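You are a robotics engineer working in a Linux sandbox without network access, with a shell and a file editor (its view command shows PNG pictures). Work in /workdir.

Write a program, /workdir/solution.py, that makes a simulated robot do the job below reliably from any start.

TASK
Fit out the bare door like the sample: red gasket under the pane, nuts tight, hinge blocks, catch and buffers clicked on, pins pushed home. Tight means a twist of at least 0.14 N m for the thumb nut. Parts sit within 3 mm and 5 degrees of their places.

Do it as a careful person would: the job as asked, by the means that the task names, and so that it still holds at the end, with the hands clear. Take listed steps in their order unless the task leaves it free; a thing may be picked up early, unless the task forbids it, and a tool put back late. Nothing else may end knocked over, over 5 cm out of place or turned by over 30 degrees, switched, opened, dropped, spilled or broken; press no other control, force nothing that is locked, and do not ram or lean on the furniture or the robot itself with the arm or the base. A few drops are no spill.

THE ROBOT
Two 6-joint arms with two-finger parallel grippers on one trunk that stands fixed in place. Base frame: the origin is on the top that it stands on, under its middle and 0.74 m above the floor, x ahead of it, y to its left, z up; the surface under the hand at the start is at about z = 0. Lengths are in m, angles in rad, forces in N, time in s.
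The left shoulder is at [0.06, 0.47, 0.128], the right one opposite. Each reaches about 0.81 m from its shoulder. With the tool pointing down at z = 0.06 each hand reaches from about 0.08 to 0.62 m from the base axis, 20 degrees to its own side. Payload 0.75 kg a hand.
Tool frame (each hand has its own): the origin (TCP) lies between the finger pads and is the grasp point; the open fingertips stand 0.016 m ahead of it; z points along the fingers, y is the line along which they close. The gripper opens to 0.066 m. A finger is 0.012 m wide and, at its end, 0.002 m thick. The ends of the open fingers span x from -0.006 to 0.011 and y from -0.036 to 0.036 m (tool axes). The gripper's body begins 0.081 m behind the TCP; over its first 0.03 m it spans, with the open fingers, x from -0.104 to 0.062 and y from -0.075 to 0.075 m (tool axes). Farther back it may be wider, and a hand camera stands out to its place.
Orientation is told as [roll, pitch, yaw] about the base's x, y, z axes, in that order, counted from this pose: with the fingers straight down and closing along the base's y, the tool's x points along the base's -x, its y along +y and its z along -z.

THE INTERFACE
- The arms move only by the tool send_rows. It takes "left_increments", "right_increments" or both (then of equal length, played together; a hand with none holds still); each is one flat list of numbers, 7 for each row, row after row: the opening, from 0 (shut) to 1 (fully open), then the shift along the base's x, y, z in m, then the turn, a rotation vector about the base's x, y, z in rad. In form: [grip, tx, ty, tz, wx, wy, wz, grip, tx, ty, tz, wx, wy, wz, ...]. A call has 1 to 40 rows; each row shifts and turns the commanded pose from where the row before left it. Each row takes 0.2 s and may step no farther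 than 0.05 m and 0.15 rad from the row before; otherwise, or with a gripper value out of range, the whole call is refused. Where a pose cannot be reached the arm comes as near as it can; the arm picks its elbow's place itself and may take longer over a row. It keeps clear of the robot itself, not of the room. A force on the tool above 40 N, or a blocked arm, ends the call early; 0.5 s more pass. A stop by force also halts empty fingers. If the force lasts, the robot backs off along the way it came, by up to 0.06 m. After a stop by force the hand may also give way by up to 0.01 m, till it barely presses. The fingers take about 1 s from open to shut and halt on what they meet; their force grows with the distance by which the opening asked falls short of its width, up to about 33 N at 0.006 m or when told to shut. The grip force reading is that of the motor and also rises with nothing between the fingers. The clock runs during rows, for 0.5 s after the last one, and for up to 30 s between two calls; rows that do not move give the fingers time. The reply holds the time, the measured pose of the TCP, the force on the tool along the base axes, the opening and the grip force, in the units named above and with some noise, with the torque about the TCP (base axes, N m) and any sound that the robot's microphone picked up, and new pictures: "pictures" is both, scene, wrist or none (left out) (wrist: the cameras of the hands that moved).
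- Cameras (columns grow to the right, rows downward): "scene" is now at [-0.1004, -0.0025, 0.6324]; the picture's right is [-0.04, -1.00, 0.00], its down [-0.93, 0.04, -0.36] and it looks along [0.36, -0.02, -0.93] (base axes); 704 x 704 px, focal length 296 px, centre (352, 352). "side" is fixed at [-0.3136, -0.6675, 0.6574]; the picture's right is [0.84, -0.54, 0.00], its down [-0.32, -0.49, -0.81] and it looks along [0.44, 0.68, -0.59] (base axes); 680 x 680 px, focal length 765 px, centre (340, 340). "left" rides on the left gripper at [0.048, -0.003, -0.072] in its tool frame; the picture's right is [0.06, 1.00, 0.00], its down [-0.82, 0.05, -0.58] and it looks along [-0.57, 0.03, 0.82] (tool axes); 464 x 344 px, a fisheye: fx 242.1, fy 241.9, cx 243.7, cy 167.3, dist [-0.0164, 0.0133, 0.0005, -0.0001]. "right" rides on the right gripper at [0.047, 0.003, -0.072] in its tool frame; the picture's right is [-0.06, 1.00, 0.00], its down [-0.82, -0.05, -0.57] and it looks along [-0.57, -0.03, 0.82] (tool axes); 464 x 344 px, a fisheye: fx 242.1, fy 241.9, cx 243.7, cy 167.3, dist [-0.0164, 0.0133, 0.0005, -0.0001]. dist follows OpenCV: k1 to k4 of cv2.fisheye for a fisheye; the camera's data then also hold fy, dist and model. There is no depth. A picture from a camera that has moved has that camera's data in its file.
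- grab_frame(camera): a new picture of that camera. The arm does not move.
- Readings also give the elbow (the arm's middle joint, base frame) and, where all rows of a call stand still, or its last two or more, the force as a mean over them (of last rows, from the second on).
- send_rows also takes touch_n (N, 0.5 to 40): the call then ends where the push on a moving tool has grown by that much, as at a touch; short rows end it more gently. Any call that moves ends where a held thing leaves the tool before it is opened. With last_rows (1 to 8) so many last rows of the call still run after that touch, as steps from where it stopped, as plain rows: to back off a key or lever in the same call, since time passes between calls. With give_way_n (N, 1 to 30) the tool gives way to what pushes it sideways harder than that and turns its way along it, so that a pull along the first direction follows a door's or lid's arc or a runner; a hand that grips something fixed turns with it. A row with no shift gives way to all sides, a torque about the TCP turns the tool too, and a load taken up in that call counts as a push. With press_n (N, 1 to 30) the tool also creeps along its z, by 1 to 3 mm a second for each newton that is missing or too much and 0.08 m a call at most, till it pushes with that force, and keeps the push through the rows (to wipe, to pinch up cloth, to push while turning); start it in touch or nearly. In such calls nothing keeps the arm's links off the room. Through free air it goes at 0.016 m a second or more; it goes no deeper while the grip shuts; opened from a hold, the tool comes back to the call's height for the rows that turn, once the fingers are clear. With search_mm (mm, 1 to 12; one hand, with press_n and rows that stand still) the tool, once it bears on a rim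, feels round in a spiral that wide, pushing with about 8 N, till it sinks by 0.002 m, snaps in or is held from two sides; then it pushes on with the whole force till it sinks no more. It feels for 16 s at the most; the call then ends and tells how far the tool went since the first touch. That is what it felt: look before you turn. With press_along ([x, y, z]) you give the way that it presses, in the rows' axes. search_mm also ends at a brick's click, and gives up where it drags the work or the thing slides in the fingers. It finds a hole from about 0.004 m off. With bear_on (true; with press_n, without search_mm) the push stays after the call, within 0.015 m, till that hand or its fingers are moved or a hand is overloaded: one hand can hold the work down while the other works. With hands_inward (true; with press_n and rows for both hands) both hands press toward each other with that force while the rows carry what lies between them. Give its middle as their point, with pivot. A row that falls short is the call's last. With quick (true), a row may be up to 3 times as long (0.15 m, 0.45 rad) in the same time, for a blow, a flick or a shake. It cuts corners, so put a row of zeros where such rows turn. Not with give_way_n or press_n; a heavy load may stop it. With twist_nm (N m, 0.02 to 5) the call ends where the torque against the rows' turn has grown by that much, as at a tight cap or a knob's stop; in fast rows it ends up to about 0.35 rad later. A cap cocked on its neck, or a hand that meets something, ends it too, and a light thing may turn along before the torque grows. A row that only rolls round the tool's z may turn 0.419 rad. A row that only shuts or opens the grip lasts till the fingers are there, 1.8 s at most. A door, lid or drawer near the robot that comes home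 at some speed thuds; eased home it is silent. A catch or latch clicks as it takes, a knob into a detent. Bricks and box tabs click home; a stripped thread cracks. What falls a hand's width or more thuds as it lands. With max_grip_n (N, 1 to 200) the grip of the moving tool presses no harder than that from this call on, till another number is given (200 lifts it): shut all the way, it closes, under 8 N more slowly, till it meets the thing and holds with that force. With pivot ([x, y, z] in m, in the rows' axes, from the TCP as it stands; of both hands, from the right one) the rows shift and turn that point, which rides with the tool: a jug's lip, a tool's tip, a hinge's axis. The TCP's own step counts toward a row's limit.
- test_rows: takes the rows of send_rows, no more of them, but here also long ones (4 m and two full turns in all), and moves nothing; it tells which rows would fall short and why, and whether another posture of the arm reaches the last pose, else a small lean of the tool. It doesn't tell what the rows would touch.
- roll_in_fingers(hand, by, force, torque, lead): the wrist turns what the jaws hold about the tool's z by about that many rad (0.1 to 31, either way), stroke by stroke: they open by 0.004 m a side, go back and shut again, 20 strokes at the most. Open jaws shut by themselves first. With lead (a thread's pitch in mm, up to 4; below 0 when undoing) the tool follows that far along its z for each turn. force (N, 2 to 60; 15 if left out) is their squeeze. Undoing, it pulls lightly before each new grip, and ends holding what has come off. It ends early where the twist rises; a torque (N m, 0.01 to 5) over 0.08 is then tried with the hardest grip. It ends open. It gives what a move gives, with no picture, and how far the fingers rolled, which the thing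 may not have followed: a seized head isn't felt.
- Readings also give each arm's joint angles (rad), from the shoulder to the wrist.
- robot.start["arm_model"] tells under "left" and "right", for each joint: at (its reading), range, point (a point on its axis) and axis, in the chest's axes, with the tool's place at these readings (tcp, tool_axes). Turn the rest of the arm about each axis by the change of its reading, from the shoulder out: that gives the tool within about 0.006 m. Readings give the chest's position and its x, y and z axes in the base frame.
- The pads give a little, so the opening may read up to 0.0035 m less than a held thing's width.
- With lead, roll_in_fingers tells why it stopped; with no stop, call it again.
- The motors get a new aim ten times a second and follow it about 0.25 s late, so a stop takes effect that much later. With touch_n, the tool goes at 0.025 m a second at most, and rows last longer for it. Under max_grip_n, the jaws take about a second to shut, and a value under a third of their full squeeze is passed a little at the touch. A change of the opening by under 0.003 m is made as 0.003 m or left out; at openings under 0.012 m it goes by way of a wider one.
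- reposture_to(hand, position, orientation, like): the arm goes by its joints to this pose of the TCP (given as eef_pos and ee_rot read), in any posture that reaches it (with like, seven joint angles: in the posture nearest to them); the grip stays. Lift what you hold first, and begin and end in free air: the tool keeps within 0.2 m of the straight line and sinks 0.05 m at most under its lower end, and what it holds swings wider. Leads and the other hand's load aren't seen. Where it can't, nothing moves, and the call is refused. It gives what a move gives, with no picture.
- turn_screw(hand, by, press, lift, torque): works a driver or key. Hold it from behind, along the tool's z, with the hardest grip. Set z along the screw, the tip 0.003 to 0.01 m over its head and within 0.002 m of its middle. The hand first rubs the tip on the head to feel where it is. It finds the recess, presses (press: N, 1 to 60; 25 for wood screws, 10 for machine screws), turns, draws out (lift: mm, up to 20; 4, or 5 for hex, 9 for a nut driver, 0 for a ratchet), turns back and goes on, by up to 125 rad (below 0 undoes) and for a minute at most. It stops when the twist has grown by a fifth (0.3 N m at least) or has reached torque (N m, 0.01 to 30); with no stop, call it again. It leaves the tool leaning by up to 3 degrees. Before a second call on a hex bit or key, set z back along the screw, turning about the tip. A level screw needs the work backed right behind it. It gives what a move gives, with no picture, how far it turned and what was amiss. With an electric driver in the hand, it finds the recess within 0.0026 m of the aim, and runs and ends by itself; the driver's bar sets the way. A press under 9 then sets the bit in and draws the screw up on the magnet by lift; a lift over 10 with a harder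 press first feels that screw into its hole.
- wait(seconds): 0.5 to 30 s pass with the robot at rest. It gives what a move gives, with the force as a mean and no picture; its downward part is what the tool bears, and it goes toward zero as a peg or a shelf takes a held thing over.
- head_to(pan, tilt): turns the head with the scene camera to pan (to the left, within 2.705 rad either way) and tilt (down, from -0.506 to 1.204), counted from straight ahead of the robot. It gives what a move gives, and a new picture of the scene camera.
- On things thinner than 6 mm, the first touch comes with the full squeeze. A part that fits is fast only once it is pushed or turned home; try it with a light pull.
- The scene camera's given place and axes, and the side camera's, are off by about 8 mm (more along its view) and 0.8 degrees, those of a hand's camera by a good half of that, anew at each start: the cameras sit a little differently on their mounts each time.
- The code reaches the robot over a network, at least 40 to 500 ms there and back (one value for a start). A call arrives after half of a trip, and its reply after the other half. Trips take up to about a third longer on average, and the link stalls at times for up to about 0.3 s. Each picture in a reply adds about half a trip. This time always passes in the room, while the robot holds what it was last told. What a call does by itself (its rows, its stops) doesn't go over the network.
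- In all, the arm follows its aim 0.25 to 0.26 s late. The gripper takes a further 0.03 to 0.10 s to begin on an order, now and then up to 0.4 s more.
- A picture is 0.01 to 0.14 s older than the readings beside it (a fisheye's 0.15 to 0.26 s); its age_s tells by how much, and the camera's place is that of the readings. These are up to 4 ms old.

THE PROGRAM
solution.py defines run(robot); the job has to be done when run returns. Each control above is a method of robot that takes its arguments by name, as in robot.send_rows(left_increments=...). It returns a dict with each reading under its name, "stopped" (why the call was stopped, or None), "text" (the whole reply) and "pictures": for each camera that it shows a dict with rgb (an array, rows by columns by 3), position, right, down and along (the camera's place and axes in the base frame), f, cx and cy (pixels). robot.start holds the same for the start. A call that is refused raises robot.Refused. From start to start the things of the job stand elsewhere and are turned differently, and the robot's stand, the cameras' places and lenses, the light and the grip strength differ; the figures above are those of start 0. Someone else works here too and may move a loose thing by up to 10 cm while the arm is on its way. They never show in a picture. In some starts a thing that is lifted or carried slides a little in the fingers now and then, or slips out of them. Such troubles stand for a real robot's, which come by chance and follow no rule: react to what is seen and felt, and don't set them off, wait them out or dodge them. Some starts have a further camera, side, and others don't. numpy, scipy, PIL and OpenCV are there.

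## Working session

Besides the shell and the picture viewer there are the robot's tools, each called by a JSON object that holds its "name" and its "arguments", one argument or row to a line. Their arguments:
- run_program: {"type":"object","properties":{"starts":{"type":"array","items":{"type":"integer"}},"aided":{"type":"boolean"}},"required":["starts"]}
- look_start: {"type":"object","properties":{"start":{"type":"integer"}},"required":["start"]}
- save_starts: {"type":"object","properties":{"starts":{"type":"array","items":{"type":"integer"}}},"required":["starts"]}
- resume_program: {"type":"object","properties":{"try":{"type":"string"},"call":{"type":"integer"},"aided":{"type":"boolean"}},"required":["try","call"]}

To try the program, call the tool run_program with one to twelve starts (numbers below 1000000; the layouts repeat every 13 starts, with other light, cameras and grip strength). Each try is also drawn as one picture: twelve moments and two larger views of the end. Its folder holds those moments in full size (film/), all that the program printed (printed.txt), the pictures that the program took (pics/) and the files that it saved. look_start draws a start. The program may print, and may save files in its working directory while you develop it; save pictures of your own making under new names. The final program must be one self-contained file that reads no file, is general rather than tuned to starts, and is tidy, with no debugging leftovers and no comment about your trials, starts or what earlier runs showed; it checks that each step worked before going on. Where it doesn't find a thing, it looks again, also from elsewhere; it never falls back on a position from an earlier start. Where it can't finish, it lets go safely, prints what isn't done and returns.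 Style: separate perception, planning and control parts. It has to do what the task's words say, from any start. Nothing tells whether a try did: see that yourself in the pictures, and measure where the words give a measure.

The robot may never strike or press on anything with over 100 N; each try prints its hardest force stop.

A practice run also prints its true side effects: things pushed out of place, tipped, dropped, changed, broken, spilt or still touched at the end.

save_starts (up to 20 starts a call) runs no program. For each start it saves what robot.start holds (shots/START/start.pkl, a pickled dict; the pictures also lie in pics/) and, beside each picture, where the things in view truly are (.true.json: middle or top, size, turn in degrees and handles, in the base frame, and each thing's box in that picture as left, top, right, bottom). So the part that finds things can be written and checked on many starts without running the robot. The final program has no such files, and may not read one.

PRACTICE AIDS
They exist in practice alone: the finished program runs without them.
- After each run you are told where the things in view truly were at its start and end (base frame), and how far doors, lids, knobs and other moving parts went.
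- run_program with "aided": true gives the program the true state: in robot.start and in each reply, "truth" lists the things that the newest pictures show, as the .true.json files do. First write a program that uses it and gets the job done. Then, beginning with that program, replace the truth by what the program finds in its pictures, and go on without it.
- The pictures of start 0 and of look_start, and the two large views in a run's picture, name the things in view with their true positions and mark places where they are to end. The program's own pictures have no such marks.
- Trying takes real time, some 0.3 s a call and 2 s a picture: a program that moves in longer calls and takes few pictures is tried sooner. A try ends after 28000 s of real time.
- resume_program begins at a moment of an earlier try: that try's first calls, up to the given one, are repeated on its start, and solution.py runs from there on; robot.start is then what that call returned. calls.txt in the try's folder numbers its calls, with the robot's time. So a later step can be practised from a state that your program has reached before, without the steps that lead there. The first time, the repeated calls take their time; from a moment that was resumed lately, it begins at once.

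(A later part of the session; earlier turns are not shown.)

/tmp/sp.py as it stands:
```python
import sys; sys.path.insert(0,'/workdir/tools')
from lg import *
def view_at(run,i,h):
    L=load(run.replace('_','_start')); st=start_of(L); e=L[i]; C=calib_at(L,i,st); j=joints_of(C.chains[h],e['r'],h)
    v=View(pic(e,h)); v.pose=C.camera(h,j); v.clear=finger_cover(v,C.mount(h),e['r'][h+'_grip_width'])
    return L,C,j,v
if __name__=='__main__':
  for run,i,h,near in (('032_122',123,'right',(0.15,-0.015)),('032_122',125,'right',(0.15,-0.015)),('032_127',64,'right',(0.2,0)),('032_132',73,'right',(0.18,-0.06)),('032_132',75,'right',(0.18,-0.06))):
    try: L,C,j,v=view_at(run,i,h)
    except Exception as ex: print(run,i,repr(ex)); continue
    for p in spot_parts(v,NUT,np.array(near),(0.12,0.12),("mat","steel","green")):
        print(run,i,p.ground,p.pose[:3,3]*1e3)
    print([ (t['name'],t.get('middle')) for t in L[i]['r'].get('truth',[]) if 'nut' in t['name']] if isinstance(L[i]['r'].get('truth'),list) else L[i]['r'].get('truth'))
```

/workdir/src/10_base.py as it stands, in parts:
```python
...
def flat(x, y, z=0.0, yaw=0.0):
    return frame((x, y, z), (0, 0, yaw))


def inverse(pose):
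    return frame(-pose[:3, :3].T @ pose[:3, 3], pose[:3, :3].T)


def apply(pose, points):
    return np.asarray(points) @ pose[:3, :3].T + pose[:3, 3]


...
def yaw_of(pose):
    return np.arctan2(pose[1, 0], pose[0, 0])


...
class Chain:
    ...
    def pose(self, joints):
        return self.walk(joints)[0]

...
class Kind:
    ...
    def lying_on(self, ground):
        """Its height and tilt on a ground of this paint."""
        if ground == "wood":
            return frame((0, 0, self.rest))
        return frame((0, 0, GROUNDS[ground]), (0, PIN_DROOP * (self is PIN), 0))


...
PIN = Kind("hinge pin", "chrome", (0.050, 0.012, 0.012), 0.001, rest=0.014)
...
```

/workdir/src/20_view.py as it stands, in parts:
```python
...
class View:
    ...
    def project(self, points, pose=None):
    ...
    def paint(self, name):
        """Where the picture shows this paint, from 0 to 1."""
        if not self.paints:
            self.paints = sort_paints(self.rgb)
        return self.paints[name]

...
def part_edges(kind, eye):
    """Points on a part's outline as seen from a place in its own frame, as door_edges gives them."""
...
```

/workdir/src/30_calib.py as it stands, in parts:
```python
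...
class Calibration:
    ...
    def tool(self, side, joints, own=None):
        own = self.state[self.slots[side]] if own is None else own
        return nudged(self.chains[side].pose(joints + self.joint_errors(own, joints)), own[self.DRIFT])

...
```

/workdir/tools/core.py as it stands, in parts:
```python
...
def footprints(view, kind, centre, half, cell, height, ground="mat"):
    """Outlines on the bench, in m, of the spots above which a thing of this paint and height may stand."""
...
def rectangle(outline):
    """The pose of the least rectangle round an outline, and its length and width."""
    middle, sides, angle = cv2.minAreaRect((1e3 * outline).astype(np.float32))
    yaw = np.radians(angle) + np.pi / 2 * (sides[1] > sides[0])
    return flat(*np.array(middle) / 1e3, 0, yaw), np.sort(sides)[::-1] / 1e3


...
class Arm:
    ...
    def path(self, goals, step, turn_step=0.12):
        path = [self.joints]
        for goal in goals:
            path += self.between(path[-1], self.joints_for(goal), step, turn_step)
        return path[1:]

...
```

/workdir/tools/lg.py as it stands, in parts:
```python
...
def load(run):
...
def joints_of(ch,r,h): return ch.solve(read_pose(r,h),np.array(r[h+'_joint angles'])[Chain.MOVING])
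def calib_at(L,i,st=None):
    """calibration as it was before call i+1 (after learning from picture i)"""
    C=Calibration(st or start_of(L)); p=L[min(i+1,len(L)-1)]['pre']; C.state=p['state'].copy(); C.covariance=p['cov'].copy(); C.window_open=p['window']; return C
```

View /workdir/view/a.png

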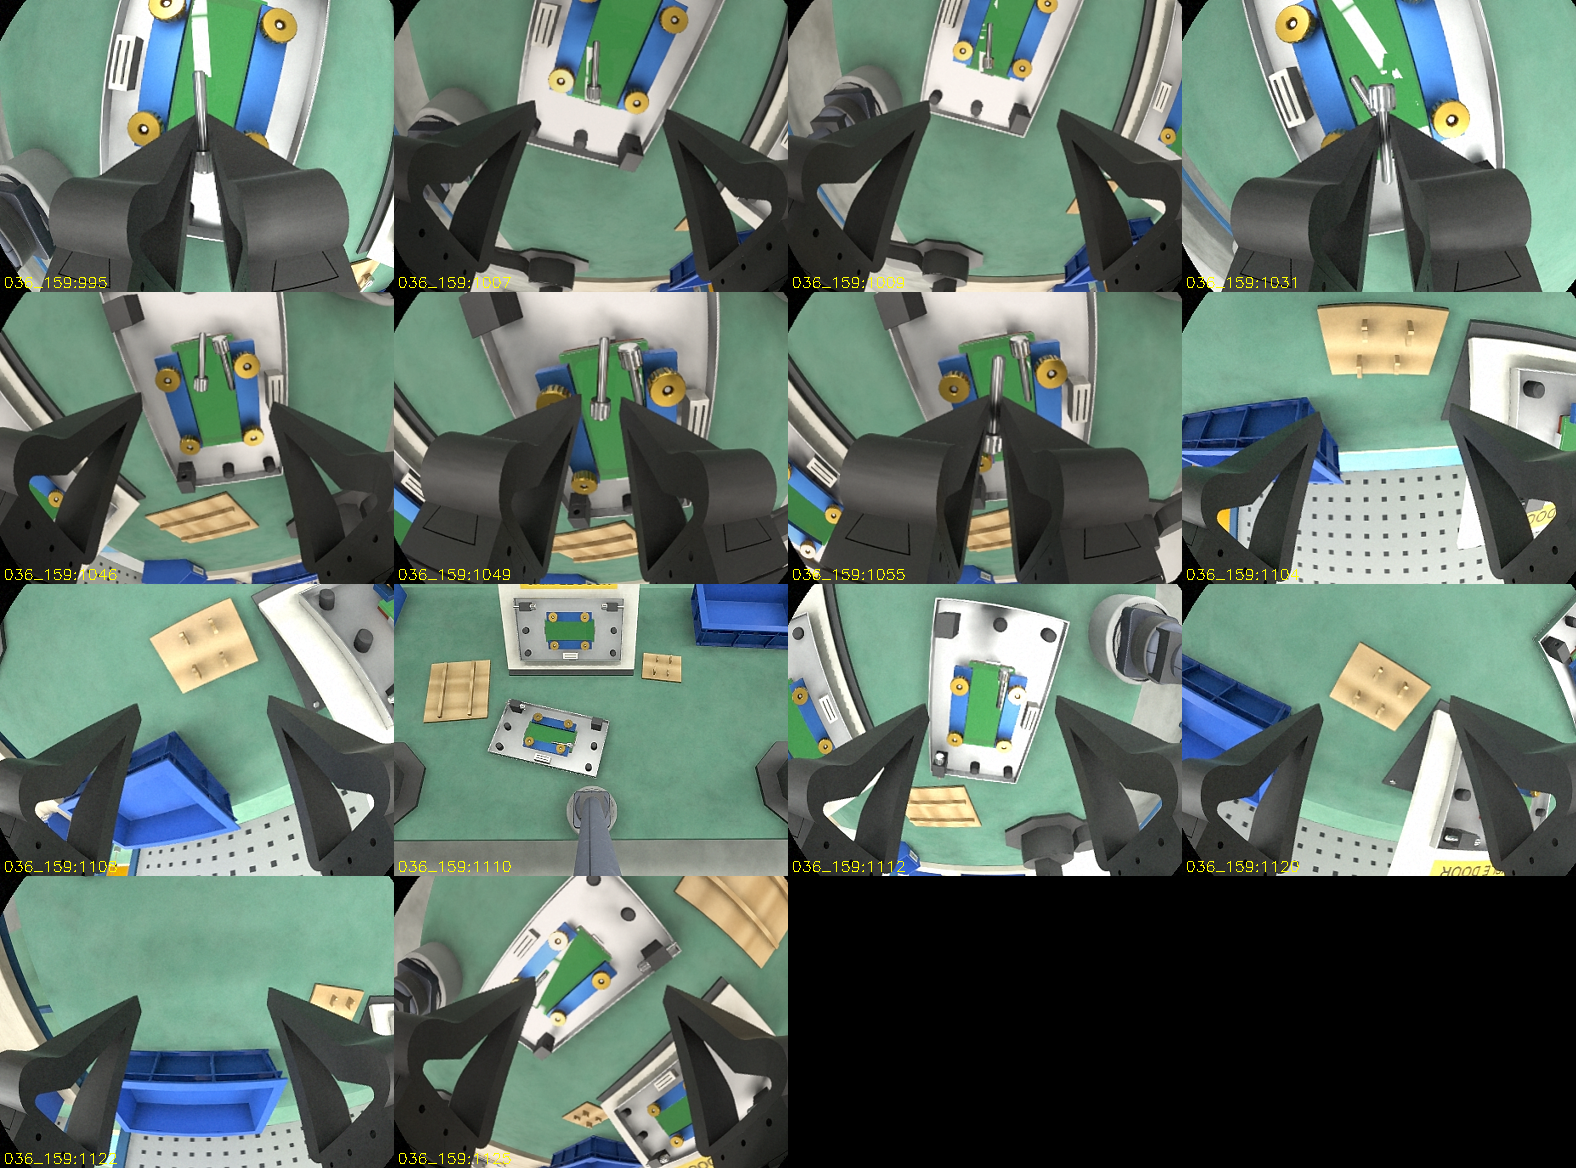

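```bash
cd /workdir; cat > /tmp/t2.py <<'EOF'
import sys; sys.path.insert(0,'/tmp')
from sp import *
ims=[]
L=load('036_start159')
e=L[1001]; C=calib_at(L,1000); j=joints_of(C.chains['right'],L[1000]['r'],'right'); held=L[1000]['pre']['held']['right'][1]
ly=C.tool('right',j)@held; P=flat(*ly[:2,3],0,yaw_of(ly))@PIN.lying_on('green')
for i,h in ((1007,'left'),(1009,'left'),(1112,'right'),(1125,'left')):
    L,C,j,v=view_at('036_159',i,h)
    im=v.rgb[...,::-1].astype(np.uint8).copy(); k=5
    c=v.project(apply(P,[(0.02,0,0)]))[0].astype(int); r=45
    def crop(x): return cv2.resize(np.pad(x,((r,r),(r,r),(0,0)))[c[1]:c[1]+2*r,c[0]:c[0]+2*r].astype(np.uint8),None,fx=k,fy=k,interpolation=cv2.INTER_CUBIC)
    a=crop(im); b=crop(np.dstack([v.paint('chrome')]*3)*255)
    pts=part_edges(PIN,apply(inverse(P),v.pose[:3,3]))[0]
    if i<1100:
      for p in (v.project(apply(P,pts))-c+r+0.5)*k: cv2.circle(a,tuple(p.astype(int)),1,(0,0,255),-1)
    ims.append(np.vstack([a,b]))
    for o in footprints(v,PIN,P[:2,3],np.array([0.05,0.05]),0.0005,0.012):
        p,s=rectangle(o); print(i,p[:2,3]*1e3,s*1e3)
cv2.imwrite('/workdir/view/a.png',np.hstack(ims))
EOF
./py /tmp/t2.py
```

```text
1007 [ 199.2   42.4] [ 3.6  3.6]
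1007 [ 133.0   59.1] [ 3.5  3.5]
1007 [ 168.3   50.9] [ 100.0  100.0]
1009 [ 197.8   47.1] [ 3.0  2.5]
1009 [ 152.7   78.2] [ 2.8  2.5]
1009 [ 133.0   63.1] [ 3.5  2.5]
1009 [ 168.3   50.9] [ 100.0  100.0]
1112 [ 199.5   57.9] [ 3.2  2.5]
1112 [ 168.3   50.9] [ 100.0  100.0]
1125 [ 183.5   50.9] [ 100.0   69.5]
1125 [ 126.5   76.4] [ 49.0  16.5]
```

View /workdir/view/a.png

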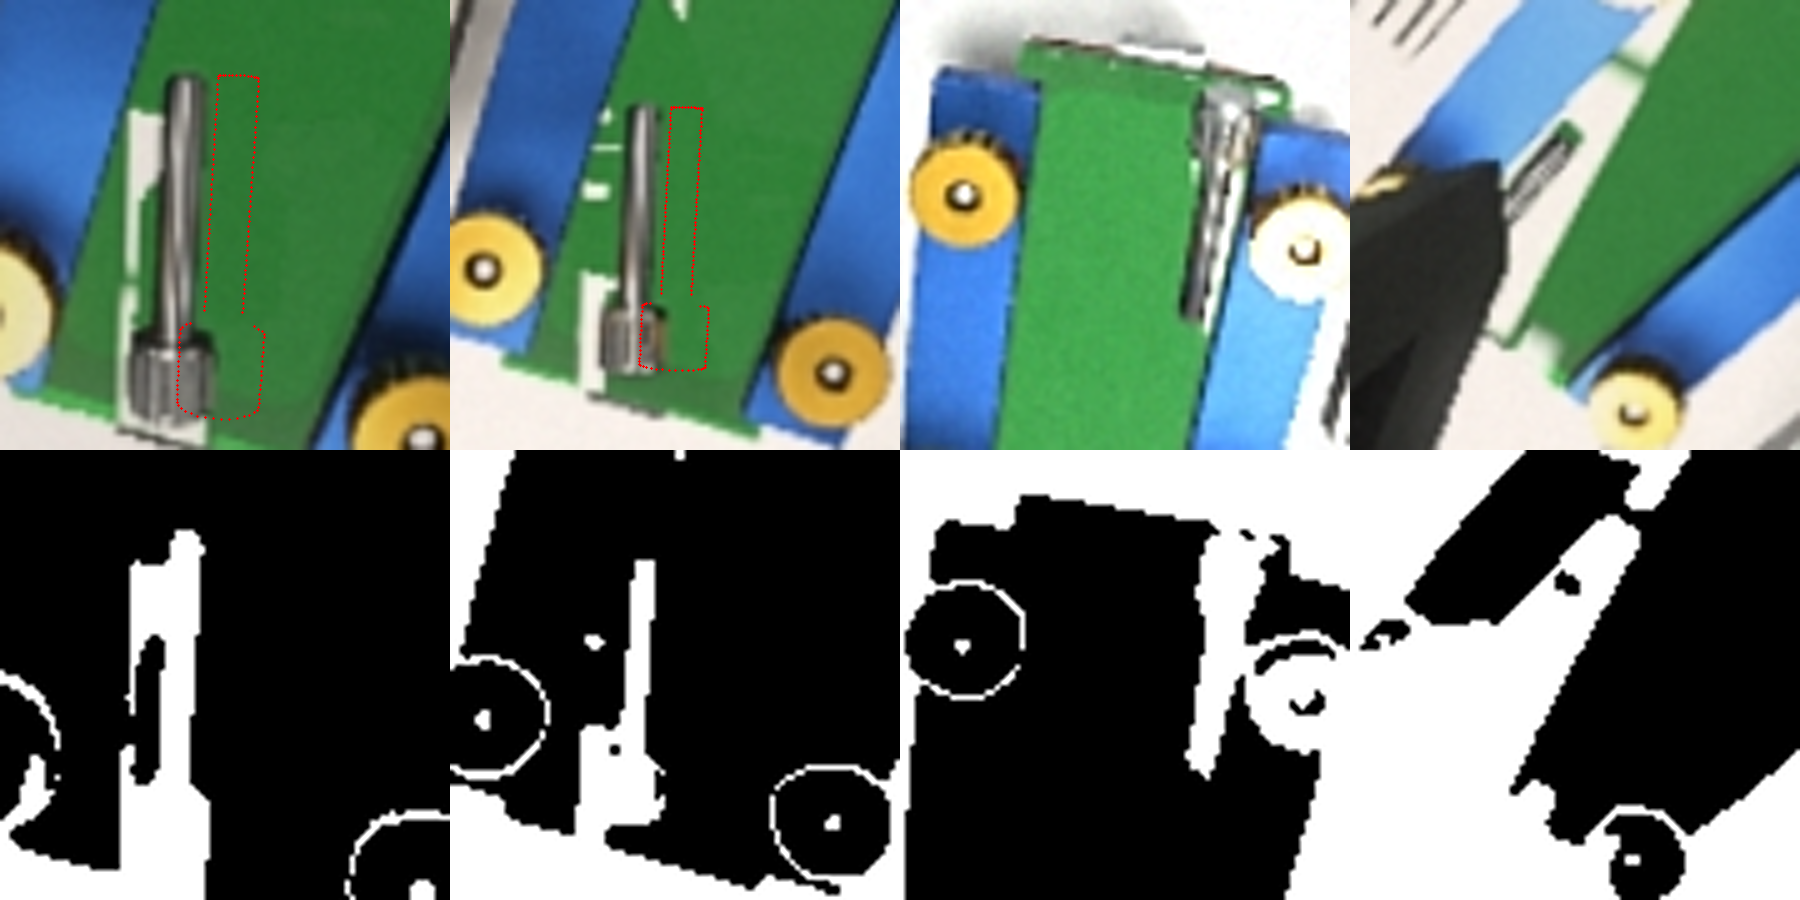

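```bash
cd /workdir; wc -l src/*.py; cat src/60_skills.py
```

```text
   233 src/10_base.py
   304 src/20_view.py
   124 src/30_calib.py
   188 src/35_parts.py
   273 src/40_plan.py
   324 src/50_control.py
   181 src/60_skills.py
   623 src/65_fitter.py
   145 src/70_job.py
  2395 total


# ======================================================================================================
# Control: looking about
# ======================================================================================================

class Lookout:
    """Takes the cameras to where they see the door and the parts."""

    # Places (ahead, to the arm's side, up) and turns from which a hand learns where it truly is.
    TOUR = ((0, 0.05, 0.10, -1.4), (-0.02, 0.03, 0.11, -2.8), (0, 0.07, 0.08, 1.3), (0.03, 0.09, 0.07, 0),
            (-0.02, 0.04, 0.07, -0.7))
    # Places on each side of the bench over which a lost part is looked for.
    SWEEP = ((0.06, 0.1), (0.02, 0.26), (0.18, 0.22), (0.32, 0.2), (0.26, 0.38))

    def __init__(self, rig):
        self.rig, self.calibration = rig, rig.calibration
        for arm in rig.arms:
            arm.park()
        picture = self.scene()
        self.door_from_scene(View(picture))
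        for arm in rig.arms:
            self.tour(arm)
        self.bench = Bench(picture, self.calibration.door, [arm.chain.foot for arm in rig.arms])

    def scene(self):
        return self.rig.robot.grab_frame(camera="scene")["pictures"]["scene"]

    def door_from_scene(self, view):
        door, score = search_door(view, (0.2, 0), (0.2, 0.25), np.radians(np.arange(-180, 0, 3)))
        note('scene door', score, door[:2, 3] * 1e3, np.degrees(yaw_of(door)))  #DEV
        self.calibration.assume(self.calibration.DOOR, door, 0.01, 0.06)

    def over_door(self, arm, ahead, aside, height, yaw):
        side, shoulder = np.sign(arm.chain.shoulder[1]), arm.chain.shoulder[:2]
        offset = self.calibration.door[:2, 3] + [ahead, side * aside] - shoulder
        return hand_pose(*(shoulder + unit(offset) * min(length(offset), 0.53)), height, side * yaw)

    def tour(self, arm):
        view = arm.look(self.over_door(arm, 0, 0.04, 0.15, 0))
        self.calibration.learn_fingers(view, arm.side, arm.width)
        view.pose = self.calibration.camera(arm.side, arm.joints)
        if not self.search_door(arm, view):
            self.find_door(arm)
        for place in self.TOUR:
            goal = self.over_door(arm, *place)
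            if arm.can_follow([goal], arm.opening):
                self.see_door(arm, arm.look(goal), (16, 8, 4, 3))
        self.feel_floor(arm)
        arm.park()

    def feel_floor(self, arm):
        """Touch the door's floor, to learn how far the fingertips truly reach."""
        def goal():
            spot = min(apply(self.calibration.door, [(u, 0.02, FLOOR_Z) for u in (-0.08, 0.08)]),
                       key=lambda place: length(place - arm.chain.shoulder))
            return hand_pose(*spot, arm.heading(spot)) @ frame(-FINGERTIPS)

        arm.opening = 0.04
        above = hover(goal())
        if arm.can_follow([above, goal()], 0) and self.see_door(arm, arm.look(above, raised(goal(), 0.03))):
            arm.grip(0)
            if arm.touch(raised(goal(), 0.002)):
                arm.overhang = -arm.miss(goal())[2]
            note('OVERHANG', arm.side, '%.1f' % (arm.overhang * 1e3))  #DEV
            arm.move(raised(goal(), 0.025), step=0.01)

    def see_door(self, arm, view, reaches=(8, 4, 3)):
        """Sharpen the door's pose from a hand's picture. False if the door is not where it was."""
        before = inverse(self.calibration.door) @ arm.pose  #DEV
        open_view = view.without(arm.grasp.kind, arm.pose @ arm.held) if arm.grasp else view
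        fit = self.calibration.learn_door(open_view, arm.side, arm.joints, reaches)
        note('  door', 'ok' if fit else 'REJECTED', fs(self.calibration.last), gap(before, inverse(self.calibration.door) @ arm.pose) * 1e3)  #DEV
        view.pose = self.calibration.camera(arm.side, arm.joints)
        return fit is not None

    def look_at_door(self, arm, *goals, **options):
        """Move, and take a picture by which the door, that may have been pushed a little, is placed anew."""
        view = arm.look(*goals, **options)
        self.calibration.doubt(self.calibration.DOOR, 0.002, 0.015)
        if self.see_door(arm, view, (16, 8, 4, 3)):
            return view
        self.calibration.doubt(self.calibration.DOOR, 0.01, 0.06)
        if self.search_door(arm, view):
            return view
        self.find_door(arm)
        view = arm.look(hover(goals[-1], 0.11), goals[-1])
        self.see_door(arm, view)
        return view

    def search_door(self, arm, view):
        door = self.calibration.door
        seen, score = search_door(view, door[:2, 3], (0.06, 0.06), yaw_of(door) + np.radians(np.arange(-16, 17, 2)))
        note('  search door %.2f' % score, gap(door, seen) * 1e3)  #DEV
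        if score < 0.15:
            return False
        self.calibration.learn_roughly(arm.side, arm.joints, seen)
        view.pose = self.calibration.camera(arm.side, arm.joints)
        return self.see_door(arm, view, (16, 8, 4, 3))

    def find_door(self, arm):
        """Look for the door anew from above; if need be, with the head's camera first."""
        self.rig.other(arm).park()
        for attempt, yaw in enumerate((0, -0.8, 0.5)):
            if attempt:
                arm.park()
                self.door_from_scene(View(self.scene()))
            self.calibration.doubt(self.calibration.DOOR, 0.02, 0.12)
            if self.search_door(arm, arm.look(arm.lifted(0.1), self.over_door(arm, 0, 0.04, 0.15, yaw))):
                return
        raise Trouble("the door is not to be found")

    def survey(self):
        for arm in self.rig.arms:
            arm.park()
        self.bench.update(self.scene(), self.calibration.door)

    def locate(self, arm, view, part):
        """The part where a hand's picture truly shows it near its supposed pose, or None."""
        kind, calibration = part.kind, self.calibration
        if kind in SHEETS:
            part = with_true_tilt(view, part)
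            if not part:
                return None
        calibration.assume(calibration.PART, part.pose, 0.004, 1e-4 if kind.round else 0.1)
        lie = inverse(calibration.place(calibration.PART)) @ part.pose
        fit = calibration.learn_part(view, arm.side, arm.joints, part, lie)
        pose = calibration.place(calibration.PART) @ lie
        note('  locate', kind.name, part.ground + ' PROPPED' * part.propped, fs(fit), gap(part.pose, pose) * 1e3)  #DEV
        view.pose = calibration.camera(arm.side, arm.joints)
        return replace(part, pose=pose) if fit and fit.share > (0.4 if kind is CATCH else 0.5) else None

    def perched(self, kind, near):
        """How parts of a kind would stand that had fallen onto their pegs or studs near a place."""
        poses = [raised(self.calibration.door @ seat.pose(), seat.entry / 2) for seat in SEATS
                 if seat.kind is kind and kind not in (*SHEETS, PIN)]
        return [Part(kind, pose, "steel", propped=True) for pose in poses if length((pose[:3, 3] - near)[:2]) < 0.02]

    def spot(self, arm, view, kind, near):
        """The loose part of a kind that a hand's picture shows closest to a place, or None."""
        door = self.calibration.door
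        grounds = ("mat", "steel", "green") if on_door(door, near, 0.1) else ("mat",)
        parts = spot_parts(view, kind, near[:2], (0.12, 0.12), grounds)
        if kind in SHEETS:
            parts += spot_leaning(view, kind, near[:2], (0.12, 0.12), door)
        parts.sort(key=lambda part: (part.propped, length((part.pose[:3, 3] - near)[:2])))
        for part in self.perched(kind, near) + parts:
            place = part.pose[:3, 3]
            seated = any(seat.kind.paint == kind.paint and length((apply(door, seat.place) - place)[:2]) < 0.018
                         for seat in self.rig.done)
            if not seated and on_door(door, place) == (part.ground in ("steel", "green")):
                part = self.locate(arm, view, part)
                if part:
                    return part
        return None

    def recognise(self, arm, view, part):
        """The part as a hand's picture shows it, where it is thought to lie or near by; or None."""
        if part.propped or part.ground == "green":
            return self.locate(arm, view, part) or self.spot(arm, view, part.kind, part.pose[:3, 3])
        return self.spot(arm, view, part.kind, part.pose[:3, 3]) or self.locate(arm, view, part)

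    def look_for(self, arm, kind, place):
        """Look down on a place from higher up. Gives the picture and the part in it, or None for either."""
        arm.opening = FULL_OPENING
        route = plan_view(arm, self.bench.stand, place)
        view = route and arm.look(*route)
        return view, view and self.spot(arm, view, kind, place)

    def search(self, kind):
        """Go over the door and the bench with the hands' cameras until a loose part of a kind shows."""
        door = self.calibration.door
        ends = sorted(apply(door, [(u, 0, 0) for u in (-0.07, 0.07)]), key=lambda place: place[1])
        for arm, end in zip(self.rig.arms, ends):
            self.rig.other(arm).park()
            side = np.sign(arm.chain.shoulder[1])
            for place in [end] + [np.array([x, side * y, 0]) for x, y in self.SWEEP]:
                part = self.look_for(arm, kind, place)[1]
                if part:
                    return part
        raise Trouble(f"no loose {kind.name} is to be found")
```

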